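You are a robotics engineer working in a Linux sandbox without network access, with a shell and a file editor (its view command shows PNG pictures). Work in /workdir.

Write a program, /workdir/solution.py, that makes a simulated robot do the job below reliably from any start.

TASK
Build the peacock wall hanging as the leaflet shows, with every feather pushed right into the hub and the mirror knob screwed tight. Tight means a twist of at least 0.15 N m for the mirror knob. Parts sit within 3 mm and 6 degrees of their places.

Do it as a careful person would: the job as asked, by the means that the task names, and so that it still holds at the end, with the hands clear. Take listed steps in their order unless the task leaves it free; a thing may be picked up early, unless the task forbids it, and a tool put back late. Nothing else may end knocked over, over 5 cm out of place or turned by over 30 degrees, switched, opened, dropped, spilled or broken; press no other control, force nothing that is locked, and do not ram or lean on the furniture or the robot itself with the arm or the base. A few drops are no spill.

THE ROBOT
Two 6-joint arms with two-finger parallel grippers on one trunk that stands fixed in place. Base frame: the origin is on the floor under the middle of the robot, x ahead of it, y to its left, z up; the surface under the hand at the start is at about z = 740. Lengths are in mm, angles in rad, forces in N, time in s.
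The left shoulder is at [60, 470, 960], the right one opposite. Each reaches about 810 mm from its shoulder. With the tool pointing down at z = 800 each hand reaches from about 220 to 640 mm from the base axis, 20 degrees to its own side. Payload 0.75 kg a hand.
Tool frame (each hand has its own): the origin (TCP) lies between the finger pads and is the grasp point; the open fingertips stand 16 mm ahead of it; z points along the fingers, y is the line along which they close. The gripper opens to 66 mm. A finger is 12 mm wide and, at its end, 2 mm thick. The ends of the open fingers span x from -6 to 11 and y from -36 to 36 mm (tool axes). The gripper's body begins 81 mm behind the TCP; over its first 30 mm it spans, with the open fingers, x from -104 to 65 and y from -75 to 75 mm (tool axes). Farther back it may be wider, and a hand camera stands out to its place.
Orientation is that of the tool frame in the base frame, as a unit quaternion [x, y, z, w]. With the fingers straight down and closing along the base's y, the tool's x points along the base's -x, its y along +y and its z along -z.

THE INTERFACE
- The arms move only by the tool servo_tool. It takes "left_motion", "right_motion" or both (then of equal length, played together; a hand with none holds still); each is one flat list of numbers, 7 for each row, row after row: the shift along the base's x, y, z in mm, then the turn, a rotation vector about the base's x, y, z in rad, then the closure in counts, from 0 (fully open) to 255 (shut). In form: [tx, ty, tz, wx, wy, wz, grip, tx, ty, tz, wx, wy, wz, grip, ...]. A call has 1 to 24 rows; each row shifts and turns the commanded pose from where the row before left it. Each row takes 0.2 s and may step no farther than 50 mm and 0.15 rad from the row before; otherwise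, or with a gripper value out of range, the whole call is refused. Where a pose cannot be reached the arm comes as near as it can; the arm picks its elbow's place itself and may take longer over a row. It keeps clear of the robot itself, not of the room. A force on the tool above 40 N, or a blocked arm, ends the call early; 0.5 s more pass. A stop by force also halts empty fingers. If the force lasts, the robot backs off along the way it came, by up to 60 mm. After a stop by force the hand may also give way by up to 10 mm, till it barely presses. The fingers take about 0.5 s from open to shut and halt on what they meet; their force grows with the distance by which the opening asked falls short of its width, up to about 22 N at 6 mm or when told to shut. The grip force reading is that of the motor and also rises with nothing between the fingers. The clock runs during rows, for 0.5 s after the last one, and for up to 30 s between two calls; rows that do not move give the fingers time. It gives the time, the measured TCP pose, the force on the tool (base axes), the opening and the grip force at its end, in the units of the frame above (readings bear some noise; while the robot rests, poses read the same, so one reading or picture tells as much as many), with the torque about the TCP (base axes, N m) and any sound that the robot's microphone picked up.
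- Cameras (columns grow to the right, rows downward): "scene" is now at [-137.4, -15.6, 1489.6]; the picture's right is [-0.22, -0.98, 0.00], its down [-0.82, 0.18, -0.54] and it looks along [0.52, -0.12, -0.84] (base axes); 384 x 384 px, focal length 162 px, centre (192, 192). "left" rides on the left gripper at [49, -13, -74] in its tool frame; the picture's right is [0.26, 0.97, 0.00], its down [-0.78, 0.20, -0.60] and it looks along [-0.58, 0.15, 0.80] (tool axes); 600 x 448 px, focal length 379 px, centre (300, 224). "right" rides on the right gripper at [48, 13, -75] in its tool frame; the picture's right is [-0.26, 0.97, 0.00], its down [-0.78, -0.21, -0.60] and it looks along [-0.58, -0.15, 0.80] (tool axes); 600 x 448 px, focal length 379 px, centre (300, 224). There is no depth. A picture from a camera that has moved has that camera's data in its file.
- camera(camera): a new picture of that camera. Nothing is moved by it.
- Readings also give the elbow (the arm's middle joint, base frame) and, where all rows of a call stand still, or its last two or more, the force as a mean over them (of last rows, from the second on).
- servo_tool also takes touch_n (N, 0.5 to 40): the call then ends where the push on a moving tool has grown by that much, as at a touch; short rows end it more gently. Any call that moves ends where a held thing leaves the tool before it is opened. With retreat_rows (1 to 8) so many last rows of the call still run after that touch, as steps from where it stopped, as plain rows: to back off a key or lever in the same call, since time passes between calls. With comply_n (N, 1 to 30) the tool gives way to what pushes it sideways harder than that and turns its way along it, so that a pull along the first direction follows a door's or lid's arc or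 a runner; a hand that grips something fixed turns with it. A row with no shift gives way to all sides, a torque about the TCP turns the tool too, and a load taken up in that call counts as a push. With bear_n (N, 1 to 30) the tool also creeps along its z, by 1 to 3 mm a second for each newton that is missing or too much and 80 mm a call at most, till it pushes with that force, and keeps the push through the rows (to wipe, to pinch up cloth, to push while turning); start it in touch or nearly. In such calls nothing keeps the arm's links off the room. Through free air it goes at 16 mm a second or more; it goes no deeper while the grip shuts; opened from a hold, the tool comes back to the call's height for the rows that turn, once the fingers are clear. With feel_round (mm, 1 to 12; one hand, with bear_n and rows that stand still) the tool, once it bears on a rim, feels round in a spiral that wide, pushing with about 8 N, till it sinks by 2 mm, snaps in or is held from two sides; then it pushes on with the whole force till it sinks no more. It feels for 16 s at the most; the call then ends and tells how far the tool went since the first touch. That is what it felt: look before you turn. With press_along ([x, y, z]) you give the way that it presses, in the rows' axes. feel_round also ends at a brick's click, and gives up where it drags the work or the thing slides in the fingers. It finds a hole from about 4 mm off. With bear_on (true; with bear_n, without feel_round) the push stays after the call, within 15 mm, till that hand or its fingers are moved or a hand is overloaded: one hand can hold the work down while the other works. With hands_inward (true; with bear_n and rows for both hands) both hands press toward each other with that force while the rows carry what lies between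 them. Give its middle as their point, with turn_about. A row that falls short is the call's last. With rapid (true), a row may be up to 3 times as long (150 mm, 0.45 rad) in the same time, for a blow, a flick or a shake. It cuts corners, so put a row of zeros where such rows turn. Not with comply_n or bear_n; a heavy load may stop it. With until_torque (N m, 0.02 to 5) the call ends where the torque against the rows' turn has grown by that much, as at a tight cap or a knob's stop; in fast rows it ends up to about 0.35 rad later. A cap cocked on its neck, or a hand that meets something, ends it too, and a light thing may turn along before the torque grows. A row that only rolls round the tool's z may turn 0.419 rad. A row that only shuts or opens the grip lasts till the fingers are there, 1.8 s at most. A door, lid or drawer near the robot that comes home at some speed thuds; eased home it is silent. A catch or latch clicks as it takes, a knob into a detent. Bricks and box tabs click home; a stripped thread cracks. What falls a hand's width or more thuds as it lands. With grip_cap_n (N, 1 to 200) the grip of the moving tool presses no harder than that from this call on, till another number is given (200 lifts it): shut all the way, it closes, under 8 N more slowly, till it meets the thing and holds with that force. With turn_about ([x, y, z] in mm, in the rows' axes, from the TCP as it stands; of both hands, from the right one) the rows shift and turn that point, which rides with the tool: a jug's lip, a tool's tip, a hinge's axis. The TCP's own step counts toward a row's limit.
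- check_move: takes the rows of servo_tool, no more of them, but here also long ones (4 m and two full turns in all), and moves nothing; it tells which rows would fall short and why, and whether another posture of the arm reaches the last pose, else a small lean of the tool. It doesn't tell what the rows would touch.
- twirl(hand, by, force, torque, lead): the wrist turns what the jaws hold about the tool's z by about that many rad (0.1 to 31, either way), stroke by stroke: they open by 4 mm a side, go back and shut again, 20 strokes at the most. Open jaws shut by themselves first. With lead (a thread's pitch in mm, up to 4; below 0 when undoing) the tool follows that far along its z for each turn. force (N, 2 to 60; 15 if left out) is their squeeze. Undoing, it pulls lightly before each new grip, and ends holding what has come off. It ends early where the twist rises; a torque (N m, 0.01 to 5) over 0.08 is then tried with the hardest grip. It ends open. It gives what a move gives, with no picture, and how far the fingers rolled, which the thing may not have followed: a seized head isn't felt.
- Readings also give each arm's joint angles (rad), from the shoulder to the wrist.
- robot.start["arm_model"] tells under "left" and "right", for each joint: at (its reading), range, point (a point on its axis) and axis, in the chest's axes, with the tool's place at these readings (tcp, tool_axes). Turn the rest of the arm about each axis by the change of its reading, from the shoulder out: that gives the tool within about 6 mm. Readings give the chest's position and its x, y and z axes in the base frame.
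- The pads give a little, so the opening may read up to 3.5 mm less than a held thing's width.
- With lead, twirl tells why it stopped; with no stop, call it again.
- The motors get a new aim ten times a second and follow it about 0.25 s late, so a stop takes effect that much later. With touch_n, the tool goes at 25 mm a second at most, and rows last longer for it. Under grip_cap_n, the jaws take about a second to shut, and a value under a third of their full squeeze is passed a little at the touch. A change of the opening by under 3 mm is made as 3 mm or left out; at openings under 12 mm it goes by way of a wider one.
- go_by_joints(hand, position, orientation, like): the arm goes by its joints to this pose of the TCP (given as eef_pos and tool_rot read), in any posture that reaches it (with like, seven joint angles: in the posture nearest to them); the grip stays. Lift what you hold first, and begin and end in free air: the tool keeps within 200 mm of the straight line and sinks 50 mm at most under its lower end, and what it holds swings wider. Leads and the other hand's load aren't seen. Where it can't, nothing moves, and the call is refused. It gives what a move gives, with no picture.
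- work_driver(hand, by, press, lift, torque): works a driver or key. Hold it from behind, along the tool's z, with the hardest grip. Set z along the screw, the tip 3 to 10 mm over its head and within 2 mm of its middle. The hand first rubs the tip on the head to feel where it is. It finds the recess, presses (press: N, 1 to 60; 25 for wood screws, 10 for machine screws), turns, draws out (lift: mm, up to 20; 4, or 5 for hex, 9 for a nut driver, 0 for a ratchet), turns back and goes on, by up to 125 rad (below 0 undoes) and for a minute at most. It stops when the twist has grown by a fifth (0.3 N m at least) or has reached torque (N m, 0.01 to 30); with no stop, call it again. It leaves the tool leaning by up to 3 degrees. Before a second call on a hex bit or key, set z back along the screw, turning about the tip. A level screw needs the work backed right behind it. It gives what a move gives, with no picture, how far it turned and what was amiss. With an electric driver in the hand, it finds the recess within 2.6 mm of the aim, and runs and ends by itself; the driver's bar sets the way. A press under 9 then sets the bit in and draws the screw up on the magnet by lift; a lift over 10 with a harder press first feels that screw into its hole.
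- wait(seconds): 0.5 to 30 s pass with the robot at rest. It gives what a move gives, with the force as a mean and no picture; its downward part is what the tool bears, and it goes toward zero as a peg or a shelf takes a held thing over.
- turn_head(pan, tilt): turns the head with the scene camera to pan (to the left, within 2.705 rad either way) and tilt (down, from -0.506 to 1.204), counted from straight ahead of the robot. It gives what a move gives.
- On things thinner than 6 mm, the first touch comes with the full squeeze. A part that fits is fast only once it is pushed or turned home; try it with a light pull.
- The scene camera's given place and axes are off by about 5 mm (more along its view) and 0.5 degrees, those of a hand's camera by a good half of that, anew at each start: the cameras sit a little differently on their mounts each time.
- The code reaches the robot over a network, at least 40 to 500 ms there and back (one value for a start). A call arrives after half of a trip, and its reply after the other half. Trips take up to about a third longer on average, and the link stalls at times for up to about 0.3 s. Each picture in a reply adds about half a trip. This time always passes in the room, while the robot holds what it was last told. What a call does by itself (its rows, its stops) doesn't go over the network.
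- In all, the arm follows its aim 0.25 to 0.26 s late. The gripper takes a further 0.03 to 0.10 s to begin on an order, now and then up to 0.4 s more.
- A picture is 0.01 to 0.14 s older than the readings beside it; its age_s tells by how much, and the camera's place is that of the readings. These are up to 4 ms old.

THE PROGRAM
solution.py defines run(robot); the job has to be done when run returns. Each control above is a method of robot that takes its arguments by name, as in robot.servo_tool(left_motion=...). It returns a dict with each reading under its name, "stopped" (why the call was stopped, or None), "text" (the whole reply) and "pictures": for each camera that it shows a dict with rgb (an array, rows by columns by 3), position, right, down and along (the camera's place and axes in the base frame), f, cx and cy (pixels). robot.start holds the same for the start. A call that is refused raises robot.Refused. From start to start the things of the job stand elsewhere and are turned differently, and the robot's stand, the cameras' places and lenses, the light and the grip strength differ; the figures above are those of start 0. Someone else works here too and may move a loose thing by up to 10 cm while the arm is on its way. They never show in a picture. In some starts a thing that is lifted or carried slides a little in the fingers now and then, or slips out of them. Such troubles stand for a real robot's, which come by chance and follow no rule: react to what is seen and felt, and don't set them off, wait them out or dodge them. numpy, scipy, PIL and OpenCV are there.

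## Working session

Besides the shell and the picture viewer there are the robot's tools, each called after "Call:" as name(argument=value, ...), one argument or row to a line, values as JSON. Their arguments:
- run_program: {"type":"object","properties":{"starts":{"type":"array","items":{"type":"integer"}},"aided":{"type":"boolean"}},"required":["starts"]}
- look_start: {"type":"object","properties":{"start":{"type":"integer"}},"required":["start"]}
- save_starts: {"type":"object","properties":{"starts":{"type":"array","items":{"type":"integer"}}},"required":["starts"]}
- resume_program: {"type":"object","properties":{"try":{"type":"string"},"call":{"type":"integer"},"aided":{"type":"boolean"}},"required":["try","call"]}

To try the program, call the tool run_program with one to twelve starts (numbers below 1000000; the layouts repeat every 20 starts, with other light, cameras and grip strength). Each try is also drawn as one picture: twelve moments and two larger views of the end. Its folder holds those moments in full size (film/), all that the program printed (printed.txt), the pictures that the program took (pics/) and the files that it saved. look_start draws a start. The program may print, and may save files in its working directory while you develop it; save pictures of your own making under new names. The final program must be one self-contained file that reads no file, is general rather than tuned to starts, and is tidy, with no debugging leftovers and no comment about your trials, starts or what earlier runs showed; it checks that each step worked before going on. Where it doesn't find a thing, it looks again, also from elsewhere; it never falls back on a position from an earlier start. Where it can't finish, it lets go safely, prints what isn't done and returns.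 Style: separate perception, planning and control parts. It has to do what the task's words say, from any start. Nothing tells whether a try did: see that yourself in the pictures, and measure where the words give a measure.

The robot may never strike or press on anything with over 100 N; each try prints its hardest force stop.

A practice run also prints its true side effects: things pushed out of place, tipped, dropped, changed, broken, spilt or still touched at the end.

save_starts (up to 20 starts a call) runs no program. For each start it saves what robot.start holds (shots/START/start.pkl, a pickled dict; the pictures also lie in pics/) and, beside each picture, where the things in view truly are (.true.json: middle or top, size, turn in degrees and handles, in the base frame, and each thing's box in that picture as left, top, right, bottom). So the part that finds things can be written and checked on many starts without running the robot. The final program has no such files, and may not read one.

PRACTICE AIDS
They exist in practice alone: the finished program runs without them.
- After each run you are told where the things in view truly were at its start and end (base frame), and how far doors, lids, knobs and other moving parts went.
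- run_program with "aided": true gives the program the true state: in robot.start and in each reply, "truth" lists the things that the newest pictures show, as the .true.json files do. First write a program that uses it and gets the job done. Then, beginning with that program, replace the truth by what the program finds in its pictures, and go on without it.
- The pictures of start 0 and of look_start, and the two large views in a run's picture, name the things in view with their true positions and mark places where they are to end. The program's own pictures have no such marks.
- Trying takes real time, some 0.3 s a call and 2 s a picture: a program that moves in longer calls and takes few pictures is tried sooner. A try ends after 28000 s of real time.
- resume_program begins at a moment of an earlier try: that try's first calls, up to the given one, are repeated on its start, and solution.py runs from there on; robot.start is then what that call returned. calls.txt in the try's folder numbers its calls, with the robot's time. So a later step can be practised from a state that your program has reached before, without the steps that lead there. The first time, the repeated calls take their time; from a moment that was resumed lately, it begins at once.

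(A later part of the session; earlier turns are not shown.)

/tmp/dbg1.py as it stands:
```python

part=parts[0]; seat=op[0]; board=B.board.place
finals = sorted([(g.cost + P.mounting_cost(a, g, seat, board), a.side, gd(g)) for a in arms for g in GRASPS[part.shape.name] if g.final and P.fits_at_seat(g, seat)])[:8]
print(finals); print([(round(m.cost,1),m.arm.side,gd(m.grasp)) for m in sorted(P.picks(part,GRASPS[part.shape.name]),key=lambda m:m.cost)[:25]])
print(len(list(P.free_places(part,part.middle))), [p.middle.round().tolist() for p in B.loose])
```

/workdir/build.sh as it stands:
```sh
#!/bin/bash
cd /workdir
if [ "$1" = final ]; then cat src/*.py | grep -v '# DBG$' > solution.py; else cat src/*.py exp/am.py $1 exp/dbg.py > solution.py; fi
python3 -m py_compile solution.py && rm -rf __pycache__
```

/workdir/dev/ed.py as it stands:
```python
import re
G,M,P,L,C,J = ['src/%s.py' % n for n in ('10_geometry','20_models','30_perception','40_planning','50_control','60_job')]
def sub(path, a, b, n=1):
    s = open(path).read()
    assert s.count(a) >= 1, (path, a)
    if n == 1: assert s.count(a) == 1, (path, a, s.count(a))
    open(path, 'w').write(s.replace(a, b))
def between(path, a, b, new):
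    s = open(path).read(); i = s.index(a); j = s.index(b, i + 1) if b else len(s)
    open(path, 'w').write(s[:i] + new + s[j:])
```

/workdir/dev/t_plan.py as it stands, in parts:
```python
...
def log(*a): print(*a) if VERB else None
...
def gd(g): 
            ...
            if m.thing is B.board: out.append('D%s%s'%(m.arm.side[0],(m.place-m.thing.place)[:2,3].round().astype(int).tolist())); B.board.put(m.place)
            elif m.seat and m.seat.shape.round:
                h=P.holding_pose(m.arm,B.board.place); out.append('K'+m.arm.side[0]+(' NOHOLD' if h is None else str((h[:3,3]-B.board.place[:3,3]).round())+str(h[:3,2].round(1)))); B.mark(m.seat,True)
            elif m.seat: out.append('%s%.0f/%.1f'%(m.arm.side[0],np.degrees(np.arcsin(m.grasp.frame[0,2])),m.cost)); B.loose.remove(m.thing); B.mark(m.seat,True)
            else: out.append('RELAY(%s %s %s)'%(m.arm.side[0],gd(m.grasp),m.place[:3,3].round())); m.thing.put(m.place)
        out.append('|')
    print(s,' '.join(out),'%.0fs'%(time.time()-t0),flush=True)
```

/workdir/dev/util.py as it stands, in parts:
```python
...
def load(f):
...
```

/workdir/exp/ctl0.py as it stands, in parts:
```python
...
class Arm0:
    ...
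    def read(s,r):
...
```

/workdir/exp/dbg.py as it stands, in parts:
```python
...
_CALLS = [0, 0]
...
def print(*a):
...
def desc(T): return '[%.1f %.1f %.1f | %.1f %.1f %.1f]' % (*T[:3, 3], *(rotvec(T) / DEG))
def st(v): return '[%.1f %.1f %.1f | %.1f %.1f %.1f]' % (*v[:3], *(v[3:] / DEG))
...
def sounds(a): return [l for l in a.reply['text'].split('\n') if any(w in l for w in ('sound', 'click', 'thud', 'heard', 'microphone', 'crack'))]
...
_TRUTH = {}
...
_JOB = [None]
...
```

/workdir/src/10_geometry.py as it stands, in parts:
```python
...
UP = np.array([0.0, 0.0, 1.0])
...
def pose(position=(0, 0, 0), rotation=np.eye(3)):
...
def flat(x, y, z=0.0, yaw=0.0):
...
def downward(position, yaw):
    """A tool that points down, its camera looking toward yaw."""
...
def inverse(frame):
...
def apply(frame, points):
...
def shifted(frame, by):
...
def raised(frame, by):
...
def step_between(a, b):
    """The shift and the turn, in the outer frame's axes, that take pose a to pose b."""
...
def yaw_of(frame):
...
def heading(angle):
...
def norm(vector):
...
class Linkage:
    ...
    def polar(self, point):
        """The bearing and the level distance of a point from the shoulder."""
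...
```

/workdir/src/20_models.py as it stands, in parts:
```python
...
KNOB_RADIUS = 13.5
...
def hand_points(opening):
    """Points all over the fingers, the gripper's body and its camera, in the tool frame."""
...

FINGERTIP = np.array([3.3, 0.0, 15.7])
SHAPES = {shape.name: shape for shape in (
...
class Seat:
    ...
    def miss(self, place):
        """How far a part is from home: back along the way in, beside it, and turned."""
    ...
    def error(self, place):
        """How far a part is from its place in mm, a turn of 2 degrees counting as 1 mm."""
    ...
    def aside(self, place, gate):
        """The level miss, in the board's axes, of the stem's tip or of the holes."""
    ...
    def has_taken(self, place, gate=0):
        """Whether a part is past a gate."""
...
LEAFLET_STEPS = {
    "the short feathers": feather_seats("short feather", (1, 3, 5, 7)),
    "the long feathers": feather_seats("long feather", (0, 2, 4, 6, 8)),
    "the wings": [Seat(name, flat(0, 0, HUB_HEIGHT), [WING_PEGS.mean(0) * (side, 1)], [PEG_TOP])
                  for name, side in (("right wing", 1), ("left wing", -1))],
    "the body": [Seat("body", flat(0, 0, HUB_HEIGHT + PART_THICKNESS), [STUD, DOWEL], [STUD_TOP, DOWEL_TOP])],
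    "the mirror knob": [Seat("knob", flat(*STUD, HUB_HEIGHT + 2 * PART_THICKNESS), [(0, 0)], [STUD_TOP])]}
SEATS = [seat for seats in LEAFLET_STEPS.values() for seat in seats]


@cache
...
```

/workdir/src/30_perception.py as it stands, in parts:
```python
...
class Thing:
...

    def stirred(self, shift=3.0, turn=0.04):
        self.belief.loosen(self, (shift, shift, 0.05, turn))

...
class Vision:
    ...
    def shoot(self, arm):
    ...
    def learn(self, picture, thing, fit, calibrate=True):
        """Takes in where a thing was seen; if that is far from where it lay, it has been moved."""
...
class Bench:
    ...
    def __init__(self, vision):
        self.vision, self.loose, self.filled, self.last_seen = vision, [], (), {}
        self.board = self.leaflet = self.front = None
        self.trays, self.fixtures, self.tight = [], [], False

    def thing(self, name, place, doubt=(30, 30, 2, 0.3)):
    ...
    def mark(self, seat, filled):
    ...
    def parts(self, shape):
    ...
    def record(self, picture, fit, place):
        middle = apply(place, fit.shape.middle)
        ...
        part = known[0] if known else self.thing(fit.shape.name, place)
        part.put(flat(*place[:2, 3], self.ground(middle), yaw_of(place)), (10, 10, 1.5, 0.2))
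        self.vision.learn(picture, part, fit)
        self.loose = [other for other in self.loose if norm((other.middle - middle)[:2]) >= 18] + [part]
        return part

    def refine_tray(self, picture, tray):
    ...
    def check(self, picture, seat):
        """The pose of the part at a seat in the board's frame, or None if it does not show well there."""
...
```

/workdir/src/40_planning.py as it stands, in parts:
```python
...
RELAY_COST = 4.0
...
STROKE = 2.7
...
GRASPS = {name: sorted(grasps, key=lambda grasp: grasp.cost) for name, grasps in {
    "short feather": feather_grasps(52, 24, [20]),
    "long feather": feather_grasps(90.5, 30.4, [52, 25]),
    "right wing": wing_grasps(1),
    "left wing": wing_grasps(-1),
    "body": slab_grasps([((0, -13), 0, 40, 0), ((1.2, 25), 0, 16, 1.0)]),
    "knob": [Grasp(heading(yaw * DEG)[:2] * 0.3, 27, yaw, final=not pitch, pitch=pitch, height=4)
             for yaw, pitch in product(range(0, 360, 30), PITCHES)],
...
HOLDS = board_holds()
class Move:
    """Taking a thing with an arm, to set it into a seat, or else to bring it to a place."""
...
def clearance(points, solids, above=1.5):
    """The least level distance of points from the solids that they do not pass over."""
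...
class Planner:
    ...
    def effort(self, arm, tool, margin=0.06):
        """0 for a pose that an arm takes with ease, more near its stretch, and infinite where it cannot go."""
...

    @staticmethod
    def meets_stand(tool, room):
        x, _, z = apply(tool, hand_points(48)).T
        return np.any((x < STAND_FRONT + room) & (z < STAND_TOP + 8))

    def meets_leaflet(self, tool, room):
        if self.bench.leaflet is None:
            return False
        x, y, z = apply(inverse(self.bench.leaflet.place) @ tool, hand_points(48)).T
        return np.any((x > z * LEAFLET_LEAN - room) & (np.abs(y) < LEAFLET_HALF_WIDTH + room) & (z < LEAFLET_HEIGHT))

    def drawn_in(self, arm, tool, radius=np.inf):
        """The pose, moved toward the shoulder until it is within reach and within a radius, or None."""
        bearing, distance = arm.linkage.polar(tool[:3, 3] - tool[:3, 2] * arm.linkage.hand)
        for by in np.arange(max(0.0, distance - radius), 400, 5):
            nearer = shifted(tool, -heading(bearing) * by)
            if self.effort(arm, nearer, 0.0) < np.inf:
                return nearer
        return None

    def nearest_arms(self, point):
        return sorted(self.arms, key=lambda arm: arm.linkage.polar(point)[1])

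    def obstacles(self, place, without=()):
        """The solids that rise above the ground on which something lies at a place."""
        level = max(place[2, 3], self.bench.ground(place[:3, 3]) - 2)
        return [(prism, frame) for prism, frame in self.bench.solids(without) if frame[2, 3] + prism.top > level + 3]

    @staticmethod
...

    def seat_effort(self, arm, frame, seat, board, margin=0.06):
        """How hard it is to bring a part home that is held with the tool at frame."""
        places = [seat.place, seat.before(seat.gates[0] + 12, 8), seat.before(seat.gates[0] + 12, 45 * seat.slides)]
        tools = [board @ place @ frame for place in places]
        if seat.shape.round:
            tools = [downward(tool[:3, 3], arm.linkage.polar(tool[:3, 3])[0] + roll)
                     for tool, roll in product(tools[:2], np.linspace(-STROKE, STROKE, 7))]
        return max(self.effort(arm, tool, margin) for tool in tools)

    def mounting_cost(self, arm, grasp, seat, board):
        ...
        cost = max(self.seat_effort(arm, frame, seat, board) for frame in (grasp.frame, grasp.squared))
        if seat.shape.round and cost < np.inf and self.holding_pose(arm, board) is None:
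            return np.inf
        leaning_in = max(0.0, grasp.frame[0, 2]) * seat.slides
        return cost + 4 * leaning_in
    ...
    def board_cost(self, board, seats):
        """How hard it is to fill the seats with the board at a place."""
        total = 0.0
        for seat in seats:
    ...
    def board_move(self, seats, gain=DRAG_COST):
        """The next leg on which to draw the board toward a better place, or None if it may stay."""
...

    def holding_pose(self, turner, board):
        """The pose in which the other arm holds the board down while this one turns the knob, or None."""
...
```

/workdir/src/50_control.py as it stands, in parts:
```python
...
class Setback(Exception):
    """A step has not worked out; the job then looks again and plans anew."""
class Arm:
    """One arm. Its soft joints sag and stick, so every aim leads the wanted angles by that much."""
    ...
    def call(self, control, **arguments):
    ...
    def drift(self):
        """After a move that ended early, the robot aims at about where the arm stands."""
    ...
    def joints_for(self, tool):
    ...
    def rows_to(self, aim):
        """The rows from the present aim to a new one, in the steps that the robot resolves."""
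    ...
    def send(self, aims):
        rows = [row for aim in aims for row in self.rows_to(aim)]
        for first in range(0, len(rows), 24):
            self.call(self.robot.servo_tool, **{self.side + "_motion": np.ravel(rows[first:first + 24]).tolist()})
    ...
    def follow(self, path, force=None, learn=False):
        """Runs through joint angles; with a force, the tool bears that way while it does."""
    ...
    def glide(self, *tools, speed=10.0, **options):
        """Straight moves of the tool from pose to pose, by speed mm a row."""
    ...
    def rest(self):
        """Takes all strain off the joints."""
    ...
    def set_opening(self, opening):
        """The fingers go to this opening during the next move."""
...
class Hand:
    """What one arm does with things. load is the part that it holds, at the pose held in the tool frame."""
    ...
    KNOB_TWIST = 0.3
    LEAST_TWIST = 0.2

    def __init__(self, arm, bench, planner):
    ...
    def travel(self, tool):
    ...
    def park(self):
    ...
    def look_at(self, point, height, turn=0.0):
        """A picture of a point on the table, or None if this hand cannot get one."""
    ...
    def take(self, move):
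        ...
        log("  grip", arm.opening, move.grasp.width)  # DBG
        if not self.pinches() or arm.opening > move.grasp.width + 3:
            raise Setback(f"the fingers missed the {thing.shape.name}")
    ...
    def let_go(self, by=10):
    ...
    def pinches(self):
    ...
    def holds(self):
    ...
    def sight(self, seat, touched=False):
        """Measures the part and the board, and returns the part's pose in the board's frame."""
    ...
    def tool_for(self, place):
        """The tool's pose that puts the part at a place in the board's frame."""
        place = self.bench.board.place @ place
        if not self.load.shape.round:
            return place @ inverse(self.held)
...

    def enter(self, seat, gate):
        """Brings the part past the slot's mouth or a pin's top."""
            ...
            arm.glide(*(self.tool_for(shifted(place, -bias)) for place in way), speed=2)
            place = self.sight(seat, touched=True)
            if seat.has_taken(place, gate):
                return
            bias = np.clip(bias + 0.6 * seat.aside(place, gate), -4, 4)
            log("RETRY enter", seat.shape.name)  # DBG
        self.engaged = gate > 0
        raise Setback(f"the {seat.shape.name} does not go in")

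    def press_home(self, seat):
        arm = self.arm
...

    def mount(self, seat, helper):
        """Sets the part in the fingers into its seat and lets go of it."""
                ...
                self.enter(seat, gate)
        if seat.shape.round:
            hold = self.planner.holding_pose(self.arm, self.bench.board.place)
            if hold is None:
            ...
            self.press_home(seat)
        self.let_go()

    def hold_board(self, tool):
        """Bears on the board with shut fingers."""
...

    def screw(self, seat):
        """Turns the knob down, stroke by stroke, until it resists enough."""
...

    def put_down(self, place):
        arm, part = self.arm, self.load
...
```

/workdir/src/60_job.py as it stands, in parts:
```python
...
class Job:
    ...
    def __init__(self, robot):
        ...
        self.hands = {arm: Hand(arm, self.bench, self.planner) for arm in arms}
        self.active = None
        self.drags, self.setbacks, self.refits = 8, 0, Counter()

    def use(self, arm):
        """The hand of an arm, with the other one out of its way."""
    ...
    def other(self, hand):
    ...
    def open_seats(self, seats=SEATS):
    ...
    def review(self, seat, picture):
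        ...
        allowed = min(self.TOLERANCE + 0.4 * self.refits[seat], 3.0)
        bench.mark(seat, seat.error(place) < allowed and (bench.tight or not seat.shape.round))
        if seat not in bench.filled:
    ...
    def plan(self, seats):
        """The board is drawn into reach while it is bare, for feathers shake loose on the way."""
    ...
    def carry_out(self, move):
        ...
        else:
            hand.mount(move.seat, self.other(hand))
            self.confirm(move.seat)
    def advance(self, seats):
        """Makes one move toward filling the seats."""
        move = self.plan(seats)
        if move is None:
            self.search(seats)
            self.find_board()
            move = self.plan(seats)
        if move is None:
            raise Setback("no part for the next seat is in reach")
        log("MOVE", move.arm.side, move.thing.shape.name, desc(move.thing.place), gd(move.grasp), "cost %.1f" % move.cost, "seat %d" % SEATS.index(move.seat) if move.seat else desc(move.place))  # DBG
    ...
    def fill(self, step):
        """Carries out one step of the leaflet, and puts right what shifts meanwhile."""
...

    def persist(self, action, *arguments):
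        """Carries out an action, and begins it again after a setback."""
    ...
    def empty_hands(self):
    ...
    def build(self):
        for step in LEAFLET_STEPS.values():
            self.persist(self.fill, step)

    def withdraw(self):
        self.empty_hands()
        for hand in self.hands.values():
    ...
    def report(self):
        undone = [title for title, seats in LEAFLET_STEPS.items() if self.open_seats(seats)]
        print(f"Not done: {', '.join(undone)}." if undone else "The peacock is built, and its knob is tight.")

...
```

View /workdir/v/m.png

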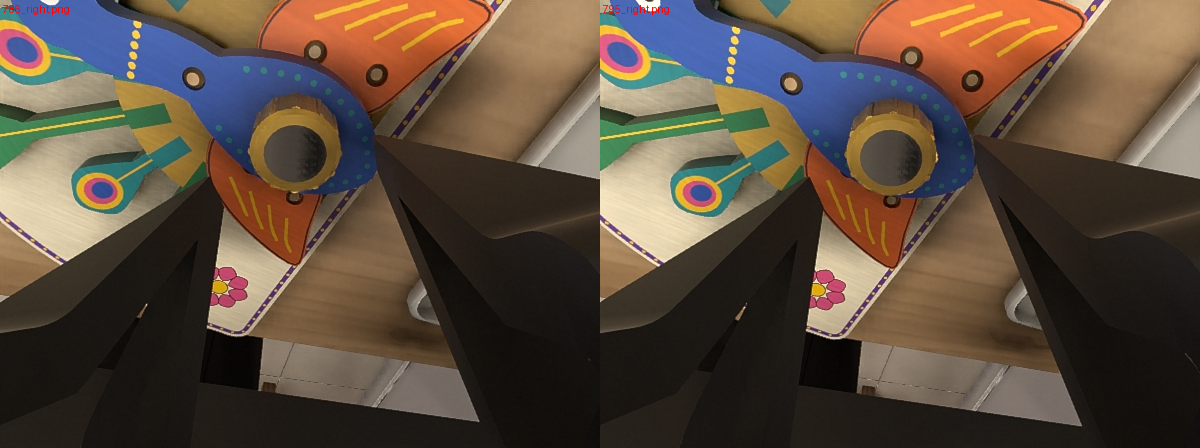

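```bash
cd /workdir && python3 - <<'EOF'
exec(open('dev/ed.py').read())
sub(M,'''FINGERTIP = np.array([3.3, 0.0, 15.7])''','''@cache
def closing_points(opening, width):
    """Points all over the way that the fingers' ends take as they shut on something of a width."""
    points = np.vstack([hand_points(gap) for gap in range(opening, width - 1, -3)])
    return points[points[:, 2] > 0]


FINGERTIP = np.array([3.3, 0.0, 15.7])''')
between(L,'    @staticmethod\n    def best_opening','    def seat_effort','''    @staticmethod
    def best_opening(tool, width, solids, others):
        """The opening that leaves the fingers the most room, and that room. They must shut on none of the others."""
        openings = [min(66, width + more) for more in (18, 12, 8, 5)]
        rooms = []
        for opening in openings:
            rooms.append(min(clearance(apply(tool, hand_points(opening)), solids),
                             clearance(apply(tool, closing_points(opening, width)), others)))
            if rooms[-1] > 5:
                break
        return openings[np.argmax(rooms)], max(rooms)

    def picks(self, thing, grasps):
        """The ways in which a thing can be taken as it lies."""
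        place, moves = thing.place, []
        solids, others = self.obstacles(place), self.obstacles(place, [thing])
        for grasp, arm in product(grasps, self.arms):
            tool = place @ grasp.frame
            cost = grasp.cost + self.effort(arm, tool) + self.failures[thing, arm, grasp]
            if cost < np.inf and self.effort(arm, raised(tool, 40), 0.03) < np.inf:
                opening, room = self.best_opening(tool, round(grasp.width), solids, others)
                if room > 0.8:
                    moves.append(Move(cost + (max(0.0, 5 - room) / 2) ** 2, arm, thing, grasp, opening))
        return moves

''')
sub(L,'''        tools = [board @ place @ frame for place in places]
        if seat.shape.round:
            tools = [downward(tool[:3, 3], arm.linkage.polar(tool[:3, 3])[0] + roll)
                     for tool, roll in product(tools[:2], np.linspace(-STROKE, STROKE, 7))]
        return max(self.effort(arm, tool, margin) for tool in tools)''','''        return max(self.effort(arm, board @ place @ frame, margin) for place in places)''')
sub(L,'''        if seat.shape.round and cost < np.inf and self.holding_pose(arm, board) is None:
            return np.inf
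''','')
sub(L,'''        """How hard it is to fill the seats with the board at a place."""
        total = 0.0''','''        """How hard it is to fill the seats with the board at a place."""
        total = 6 * RELAY_COST * (KNOB_SEAT in seats and self.knob_plan(board) is None)''')
between(L,'    def holding_pose','    @staticmethod\n    def parking','''    @staticmethod
    def over_knob(arm, board, height, roll=STROKE):
        """An arm's pose for turning the knob at a height over its seat."""
        grip = apply(board @ KNOB_SEAT.before(height), GRASPS["knob"][0].frame[2, 3] * UP)
        return downward(grip, arm.linkage.polar(grip)[0] + roll) @ pose((-FINGERTIP[0], 0, 0))

    def knob_plan(self, board):
        """The arm that turns the knob and the pose in which the other one holds the board down, or None."""
        for turner, holder in (self.arms, self.arms[::-1]):
            tools = [self.over_knob(turner, board, height, roll)
                     for height, roll in product((0, 20), np.linspace(-STROKE, STROKE, 7))]
            if all(self.effort(turner, tool) < np.inf for tool in tools):
                for tool in (board @ hold.frame for hold in HOLDS):
                    wrist = tool[:3, 3] - tool[:3, 2] * holder.linkage.hand
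                    if ((wrist[1] - tools[0][1, 3]) * np.sign(holder.linkage.shoulder[1]) > 120
                            and self.effort(holder, tool) + self.effort(holder, raised(tool, 70), 0.03) < 0.5):
                        return turner, tool
        return None

''')
sub(L,"27, yaw, final=not pitch, pitch=pitch, height=4)","27, yaw, pitch=pitch, height=4)")
sub(M,'''SEATS = [seat for seats in LEAFLET_STEPS.values() for seat in seats]
''','''SEATS = [seat for seats in LEAFLET_STEPS.values() for seat in seats]
KNOB_SEAT = SEATS[-1]
''')
sub(P,'''        self.vision.learn(picture, part, fit)
        self.loose =''','''        self.vision.learn(picture, part, fit)
        if part.shape.round:
            part.turn_to(yaw_of(self.board.place))
        self.loose =''')
sub(P,'''    def stirred(self''','''    def turn_to(self, yaw):
        self.belief.mean[self.belief.slots[self][3]] = yaw

    def stirred(self''')
between(C,'''        place = self.bench.board.place @ place
        if not self.load.shape.round''','    def enter(','''        return self.bench.board.place @ place @ inverse(self.held)

''')
sub(C,'''            place = self.sight(seat, touched=True)
            if seat.has_taken(place, gate):
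                return
            bias''','''            place = self.sight(seat, touched=True)
            if not seat.slides and not seat.has_taken(place, gate):
                self.feel_for_pin(way[0])
                place = self.sight(seat, touched=True)
            if seat.has_taken(place, gate):
                return
            bias''')
sub(C,'''            bias = np.clip(bias + 0.6 * seat.aside(place, gate), -4, 4)''','''            bias = np.clip(bias + 0.6 * seat.aside(place, gate), -4, 4) * seat.slides''')
sub(C,'''    def press_home(self, seat):''','''    def feel_for_pin(self, place):
        """Slides the part in a spiral over the pin's top, aiming below it, until it sinks."""
        level = self.arm.tool[2, 3]
        for angles in np.arange(0, 6 * np.pi, np.pi / 4).reshape(-1, 4):
            self.arm.glide(*(self.tool_for(shifted(place, heading(angle) * angle / 8)) for angle in angles), speed=2)
            log("RETRY feel", "%.1f" % (self.arm.tool[2, 3] - level), desc(inverse(self.bench.board.place @ place) @ self.arm.tool @ self.held))  # DBG
            if self.arm.tool[2, 3] < level - 1.5:
                return

    def press_home(self, seat):''')
sub(C,"def mount(self, seat, helper):","def mount(self, seat):")
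between(C,'''        if seat.shape.round:
            hold = self.planner''','''        self.let_go()

    def hold_board''','''        if seat is not KNOB_SEAT:
            self.press_home(seat)
''')
between(C,'    def screw(self, seat):','    def put_down','''    def screw(self):
        """Turns the knob down, stroke by stroke, until it resists enough; tells whether it did."""
        twists, peaks = [], []
        self.arm.set_opening(self.KNOB_OPENING)
        self.travel(self.planner.over_knob(self.arm, self.bench.board.place, 20))
        for _ in range(14):
            height = self.grip_knob()
            peaks.append(self.stroke(0.15 if height < 2.8 else 0.6, twists))
            self.arm.rest()
            self.arm.grip(self.KNOB_OPENING)
            if height < 2.8 and (peaks[-1] > self.KNOB_TWIST or sum(peak > self.LEAST_TWIST for peak in peaks) > 1):
                return True
            back = self.planner.over_knob(self.arm, self.bench.board.place, 20)
            self.arm.follow([self.arm.joints_for(tool) for tool in (raised(self.arm.tool, 6), back)])
        return False

    def grip_knob(self):
        """Comes down on the knob on the stud and grips it hard; returns its height over home."""
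        arm, board = self.arm, self.bench.board
        picture = self.vision.shoot(arm)
        board.stirred()
        before = board.place  # DBG
        if not self.vision.follow(picture, board, roam=100):
            raise Setback("the board does not show")
        place = self.bench.check(picture, KNOB_SEAT)
        log("  knob", place is not None and desc(inverse(KNOB_SEAT.place) @ place), "board moved", st(step_between(before, board.place)))  # DBG
        height, tool = 0.0 if place is None else KNOB_SEAT.miss(place)[0], self.planner.over_knob(arm, board.place, 20)
        if norm((tool - arm.tool)[:2, 3]) > 10:
            raise Setback("the board has moved")
        arm.glide(raised(tool, max(height, 2.5) - 20), speed=2)
        arm.grip(2 * (KNOB_RADIUS - self.SQUEEZE))
        if not self.pinches():
            raise Setback("the knob is not on the stud")
        return height

    def stroke(self, step, twists):
        """Turns the knob about its own axis; returns the most by which the twist rose over that of a free knob."""
        arm, peak = self.arm, 0.0
        start, axis = arm.tool, pose(apply(arm.tool, FINGERTIP))
        for angle in np.arange(step, 2 * STROKE + 0.01, step):
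            tool = axis @ flat(0, 0, 0, -angle) @ inverse(axis) @ start
            arm.follow([arm.joints_for(tool)])
            twists.append(arm.twist)
            rise = arm.twist - np.median(twists)
            peak = max(peak, rise)
            log("    roll %.2f twist %.2f" % (angle, twists[-1]), arm.reply[arm.side + "_ft_force"], arm.opening, st(step_between(tool, arm.tool)), *sounds(arm))  # DBG
            if peak > self.KNOB_TWIST or peak > 0.15 and rise < peak - 0.1 or norm((arm.tool - tool)[:2, 3]) > 3.5:
                break
        return peak

''')
sub(C,"    LEAST_TWIST = 0.2\n","    LEAST_TWIST = 0.18\n    KNOB_OPENING = 43\n")
sub(C,"arm.opening > move.grasp.width + 3:","arm.opening > move.grasp.width + 1.2:")
sub(J,"hand.mount(move.seat, self.other(hand))","hand.mount(move.seat)")
sub(J,'''        bench.mark(seat, seat.error(place) < allowed and (bench.tight or not seat.shape.round))''',
'''        bench.mark(seat, seat.has_taken(place) if seat is KNOB_SEAT else seat.error(place) < allowed)''')
sub(J,'''    def persist(self''','''    def tighten(self):
        """One hand holds the board down while the other one screws the knob tight."""
        self.fill([KNOB_SEAT])
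        while (plan := self.planner.knob_plan(self.bench.board.place)) is None:
            self.attempt(self.planner.board_move([KNOB_SEAT], gain=0.0))
        turner = self.hands[plan[0]]
        self.use(self.other(turner).arm).hold_board(plan[1])
        self.active = turner
        self.tight = turner.screw()
        turner.rise(turner.arm.tool[2, 3] + 50)
        self.other(turner).park()
        if not self.tight:
            raise Setback("the knob does not get tight")

    def persist(self''')
sub(J,'''            self.persist(self.fill, step)
''','''            self.persist(self.fill, step)
        self.persist(self.tighten)
        self.persist(self.fill, [KNOB_SEAT])
''')
sub(J,'''            move = self.plan(seats)
        if move is None:
            raise Setback("no part for the next seat is in reach")
''','''            move = self.plan(seats)
        self.attempt(move)

    def attempt(self, move):
        if move is None:
            raise Setback("nothing in reach would help")
''')
sub(J,'''        print(f"Not done''','''        undone += ["tightening the knob"] * (not self.tight)
        print(f"Not done''')
sub(J,"        self.active = None\n","        self.active, self.tight = None, False\n")
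sub(P,"self.trays, self.fixtures, self.tight = [], [], False","self.trays, self.fixtures = [], []")
s=open('dev/t_plan.py').read()
i=s.index("            elif m.seat and m.seat.shape.round:"); j=s.index("            elif m.seat: out")
s=s[:i]+s[j:]
s=s.replace("    print(s,' '.join(out)","    k=P.knob_plan(B.board.place); out.append('K'+(k[0].side if k else 'NONE'))\n    print(s,' '.join(out)")
s=s.replace("out.append('RELAY(%s %s %s)'%(m.arm.side[0],gd(m.grasp),m.place[:3,3].round()))","out.append('R%s%.0f'%(m.arm.side[0],m.grasp.width))")
open('dev/t_plan.py','w').write(s)
EOF
./build.sh; (python3 dev/t_plan.py "range(0,20,2)" > /tmp/p0.txt & python3 dev/t_plan.py "range(1,20,2)" > /tmp/p1.txt; wait); cat /tmp/p0.txt /tmp/p1.txt | sed 's#/[0-4]\.[0-9]##g; s/\[[-0-9, ]*\]//g' | cut -c1-330
```

```text
0 Dr r0 r-0 r10 r10 | l0 l0 l0 Rl30 r10 Dr Rl7 r0 | r0 r0 | r-0 | r0 | Kright 12s
2 Dl Dl r0 r10 Rr24 r10 Rr24 l0 | l0 l0 l10 l20 Dl Dl l10 | r0 r-6 | r0 | r9 | Kleft 15s
4 Dr r0 r10 r10 Rr24 l0 | l0 l0 l0 Rl30 r0 Rl30 r20 | r0 r0 | r0 | r0 | Kright 12s
6 Dl Dl r-10 r-10 Rr24 l0 Rr24 l10 | l0 l0 l0 l10 Rl7 l10 | Rr40 l-0 Rr40 l0 | Rr40 l0 | Rr27 l0 | Kleft 11s
8 Dl Dl r0 r0 r-20 Rr24 l0 | l0 l0 l10 l20 l20 | r-12 r-19 | r-0 | r-9 | Kleft 5s
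10 Dl Dl r0 r0 r0 Rr7 r0 | l10 l10 l10 l20 Rl30 r0 | r-6 r6 | r-0 | r-0 | Kleft 13s
12 Dr Dr Dr r0 r0 r0 Rr7 r0 | l0 Rl30 r0 Rl30 r0 Rl30 r0 Dr Rl30 l20 | r-0 r-6 | r-0 | r-9 | Kleft 11s
14 Dr Dr r0 r0 Rr24 l0 Rr24 l0 | l0 l0 l0 l10 l10 | r-0 r0 | r0 | r0 | Kright 7s
16 Dl Dl Dl r0 r0 r0 Rr24 l10 | l0 l0 l10 l20 Rl30 r-10 | r-12 Rr40 l-6 | r-0 | r-10 | Kleft 14s
18 Dr Dl Dl r0 r0 r20 Rr24 l0 | l0 l0 l10 l20 Rl7 r0 | r0 r0 | r0 | r0 | Kleft 5s
1 Dr r0 r0 r0 r-0 | l0 Rl30 r0 Rl30 r0 Rl30 r0 Rl7 r20 | r0 r0 | r-0 | r0 | Kleft 10s
3 Dr Dr Dr r0 r0 r10 r10 | l0 l0 l0 l-10 Rl30 r20 | r-0 r0 | r-0 | r0 | Kright 12s
5 Dl Dl r0 Rr24 l0 Rr24 l0 Rr24 l0 | l0 l0 l0 l0 l10 | r-0 r0 | r0 | r0 | Kright 8s
7 Dl Dl Dr r0 r0 r0 r-0 | l0 Rl30 r-10 Rl30 r-10 Rl30 r-10 Rl7 r20 | r0 Rr44 l-0 | r-0 | r0 | Kleft 32s
9 Dr r0 r0 r0 r0 | l10 l10 Rl30 r10 Rl30 r10 Rl7 r10 | r-0 r0 | r0 | r0 | Kleft 22s
11 Dl Dl Dl r0 r0 Rr24 l0 Rr24 l0 | l0 l0 l0 l10 l10 | r0 r-6 | r0 | r0 | Kleft 9s
13 Dr r0 r0 r-0 r0 | Rl30 r0 Rl30 r0 Rl30 r0 Rl30 r10 Rl30 r20 | r0 r0 | r-0 | r0 | Kleft 7s
15 Dl Dl Dl r0 r0 r20 Rr24 l0 | l0 l0 l0 l10 Rl7 r0 | r0 r0 | r0 | r0 | Kleft 8s
17 Dl Dl r0 r0 Rr24 l0 Rr24 l0 | l0 l0 l0 l10 Rl7 r0 | r0 r0 | r0 | r0 | Kleft 7s
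board [371. -44. 750.] -6 leaflet [665. -35. 740.] 0 front 260.0  [(array([ 584., -255.,  755.]), -162, 0)] 0.0
19 Dr Dr Dr r0 r10 r10 r20 | l0 l0 l0 l10 Rl30 r20 | r0 STUCK | r-0 | r0 | Kright 8s
```

```bash
cd /workdir && cat > exp/slip.py <<'EOF'
# practice only: lets carried parts go at random spots
import random
_RNG = random.Random()
_BUDGET = [None]
SLIP_SPAN = globals().get("SLIP_SPAN", 700)
_take = Hand.take
def _t(self, move):
    _take(self, move)
    _RNG.seed(int(self.arm.tool[0, 3] * 1e6))
    _BUDGET[0] = _RNG.uniform(60, SLIP_SPAN) if self.load is not None else None
Hand.take = _t
_rows = Arm.rows_to
_DROPPED = [None]
def _r(self, aim):
    rows = _rows(self, aim); hand = _JOB[0].hands[self]
    if hand.load is not None and not hand.engaged and _BUDGET[0] is not None:
        for row in rows:
            _BUDGET[0] -= norm(row[:3])
            if _BUDGET[0] < 0 and not _DROPPED[0] and self.command[2, 3] > 785:
                _DROPPED[0] = hand.load.shape.name; self.set_opening(hand.grasp.width + 5)
                log("DROP", hand.load.shape.name, self.command[:3, 3].round())
            row[6] = round(255 * (1 - self.asked / 66))
            if _DROPPED[0]: return rows
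    return rows
Arm.rows_to = _r
def _s(self, aims):
    rows = []
    for aim in aims:
        here, command = self.aim, self.command
        new = self.rows_to(aim); rows += new
        if _DROPPED[0]:
            first = next(i for i, r in enumerate(new) if r[6] == new[-1][6] and (i == len(new) - 1 or True))
            break
    if _DROPPED[0]:
        cut = next((i for i, r in enumerate(rows) if r[6] != rows[0][6]), 0)
        rows = rows[:cut + 2]
    for first in range(0, len(rows), 24):
        self.call(self.robot.servo_tool, **{self.side + "_motion": np.ravel(rows[first:first + 24]).tolist()})
        if self.reply["stopped"] or "out of reach" in self.reply["text"]:
            log("STOP", self.reply["text"].split("\n")[-1]); self.drift(); _DROPPED[0] = _BUDGET[0] = None
            raise Setback(self.reply["stopped"] or "the arm fell short")
    if _DROPPED[0]:
        _DROPPED[0] = _BUDGET[0] = None; self.drift(); self.asked = max(self.asked, self.opening)
        raise Setback("let go on purpose")
Arm.send = _s
EOF
python3 - <<'EOF'
s=open('/workdir/exp/slip.py').read()
a=s.index('def _r(self, aim):'); b=s.index('    for first in range(0, len(rows), 24):')
s=s[:a]+'''def _s(self, aims):
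    hand, at = _JOB[0].hands[self], self.command[:3, 3].copy()
    rows = [row for aim in aims for row in self.rows_to(aim)]
    if hand.load is not None and not hand.engaged and _BUDGET[0] is not None:
        for i, row in enumerate(rows):
            _BUDGET[0] -= norm(row[:3]); at += row[:3]
            if _BUDGET[0] < 0 and at[2] > 785:
                _DROPPED[0] = hand.load.shape.name; self.set_opening(hand.grasp.width + 5)
                log("DROP", hand.load.shape.name, at.round())
                rows = rows[:i + 2]
                for r in rows[i:]: r[6] = round(255 * (1 - self.asked / 66))
                break
'''+s[b:]
open('/workdir/exp/slip.py','w').write(s)
EOF
cat > exp/drop.py <<'EOF'
_stock = Job.take_stock
def _ts(self, move):
    hand = self.active; lost = hand.load is not None and not hand.holds(); spot = hand.arm.tool[:3, 3]
    shape = move.thing.shape; n = len(self.bench.parts(shape))
    _stock(self, move)
    if lost:
        found = len(self.bench.parts(shape)) > n
        log("LANDED", shape.name, "found" if found else "lost", spot.round())
        if not found:
            cands = [t for t in _TRUTH.get(_CALLS[1], []) if shape.name.split()[-1] in t["name"] and (shape.name in t["name"] or "feather" not in shape.name) and "tray" not in t["name"]]
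            known = [apply(self.bench.board.place @ s.place, s.shape.middle) for s in self.bench.filled] + [p.middle for p in self.bench.loose] + _GONE
            cands = [t for t in cands if all(norm((np.array(t["centre"]) - k)[:2]) > 12 for k in known)] 
            if cands:
                c = np.array(min(cands, key=lambda t: norm((np.array(t["centre"]) - spot)[:2]))["centre"]); _GONE.append(c)
                for h, turn in ((170, 1.0), (100, 0.0)):
                    if self.look_at(c, h, turn): log("SAMPLE", shape.name, c.round())
                self.bench.fixtures.append(self.bench.thing("knob", flat(*c[:2], 750)))
            else: log("SAMPLE none", shape.name)
            for step in LEAFLET_STEPS.values():
                seat = next((s for s in step[::-1] if s.shape is shape and s not in self.bench.filled and s not in _SKIP), None)
                if seat: _SKIP.append(seat)
_GONE, _SKIP = [], []
Job.take_stock = _ts
Job.open_seats = lambda self, seats=SEATS: [s for s in seats if s not in self.bench.filled and s not in _SKIP]
def _build(self):
    for step in LEAFLET_STEPS.values():
        for _ in range(4 * len(step) + 2):
            if not self.open_seats(step): break
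            try: self.advance(self.open_seats(step))
            except Setback as e: print("Setback", e); self.empty_hands(); break
Job.build = _build
Job.search = lambda self, seats, _s=Job.search: None if self.bench.filled or _SKIP else _s(self, seats)
EOF
./build.sh "exp/slip.py exp/drop.py" && echo ok
```

```text
ok
```

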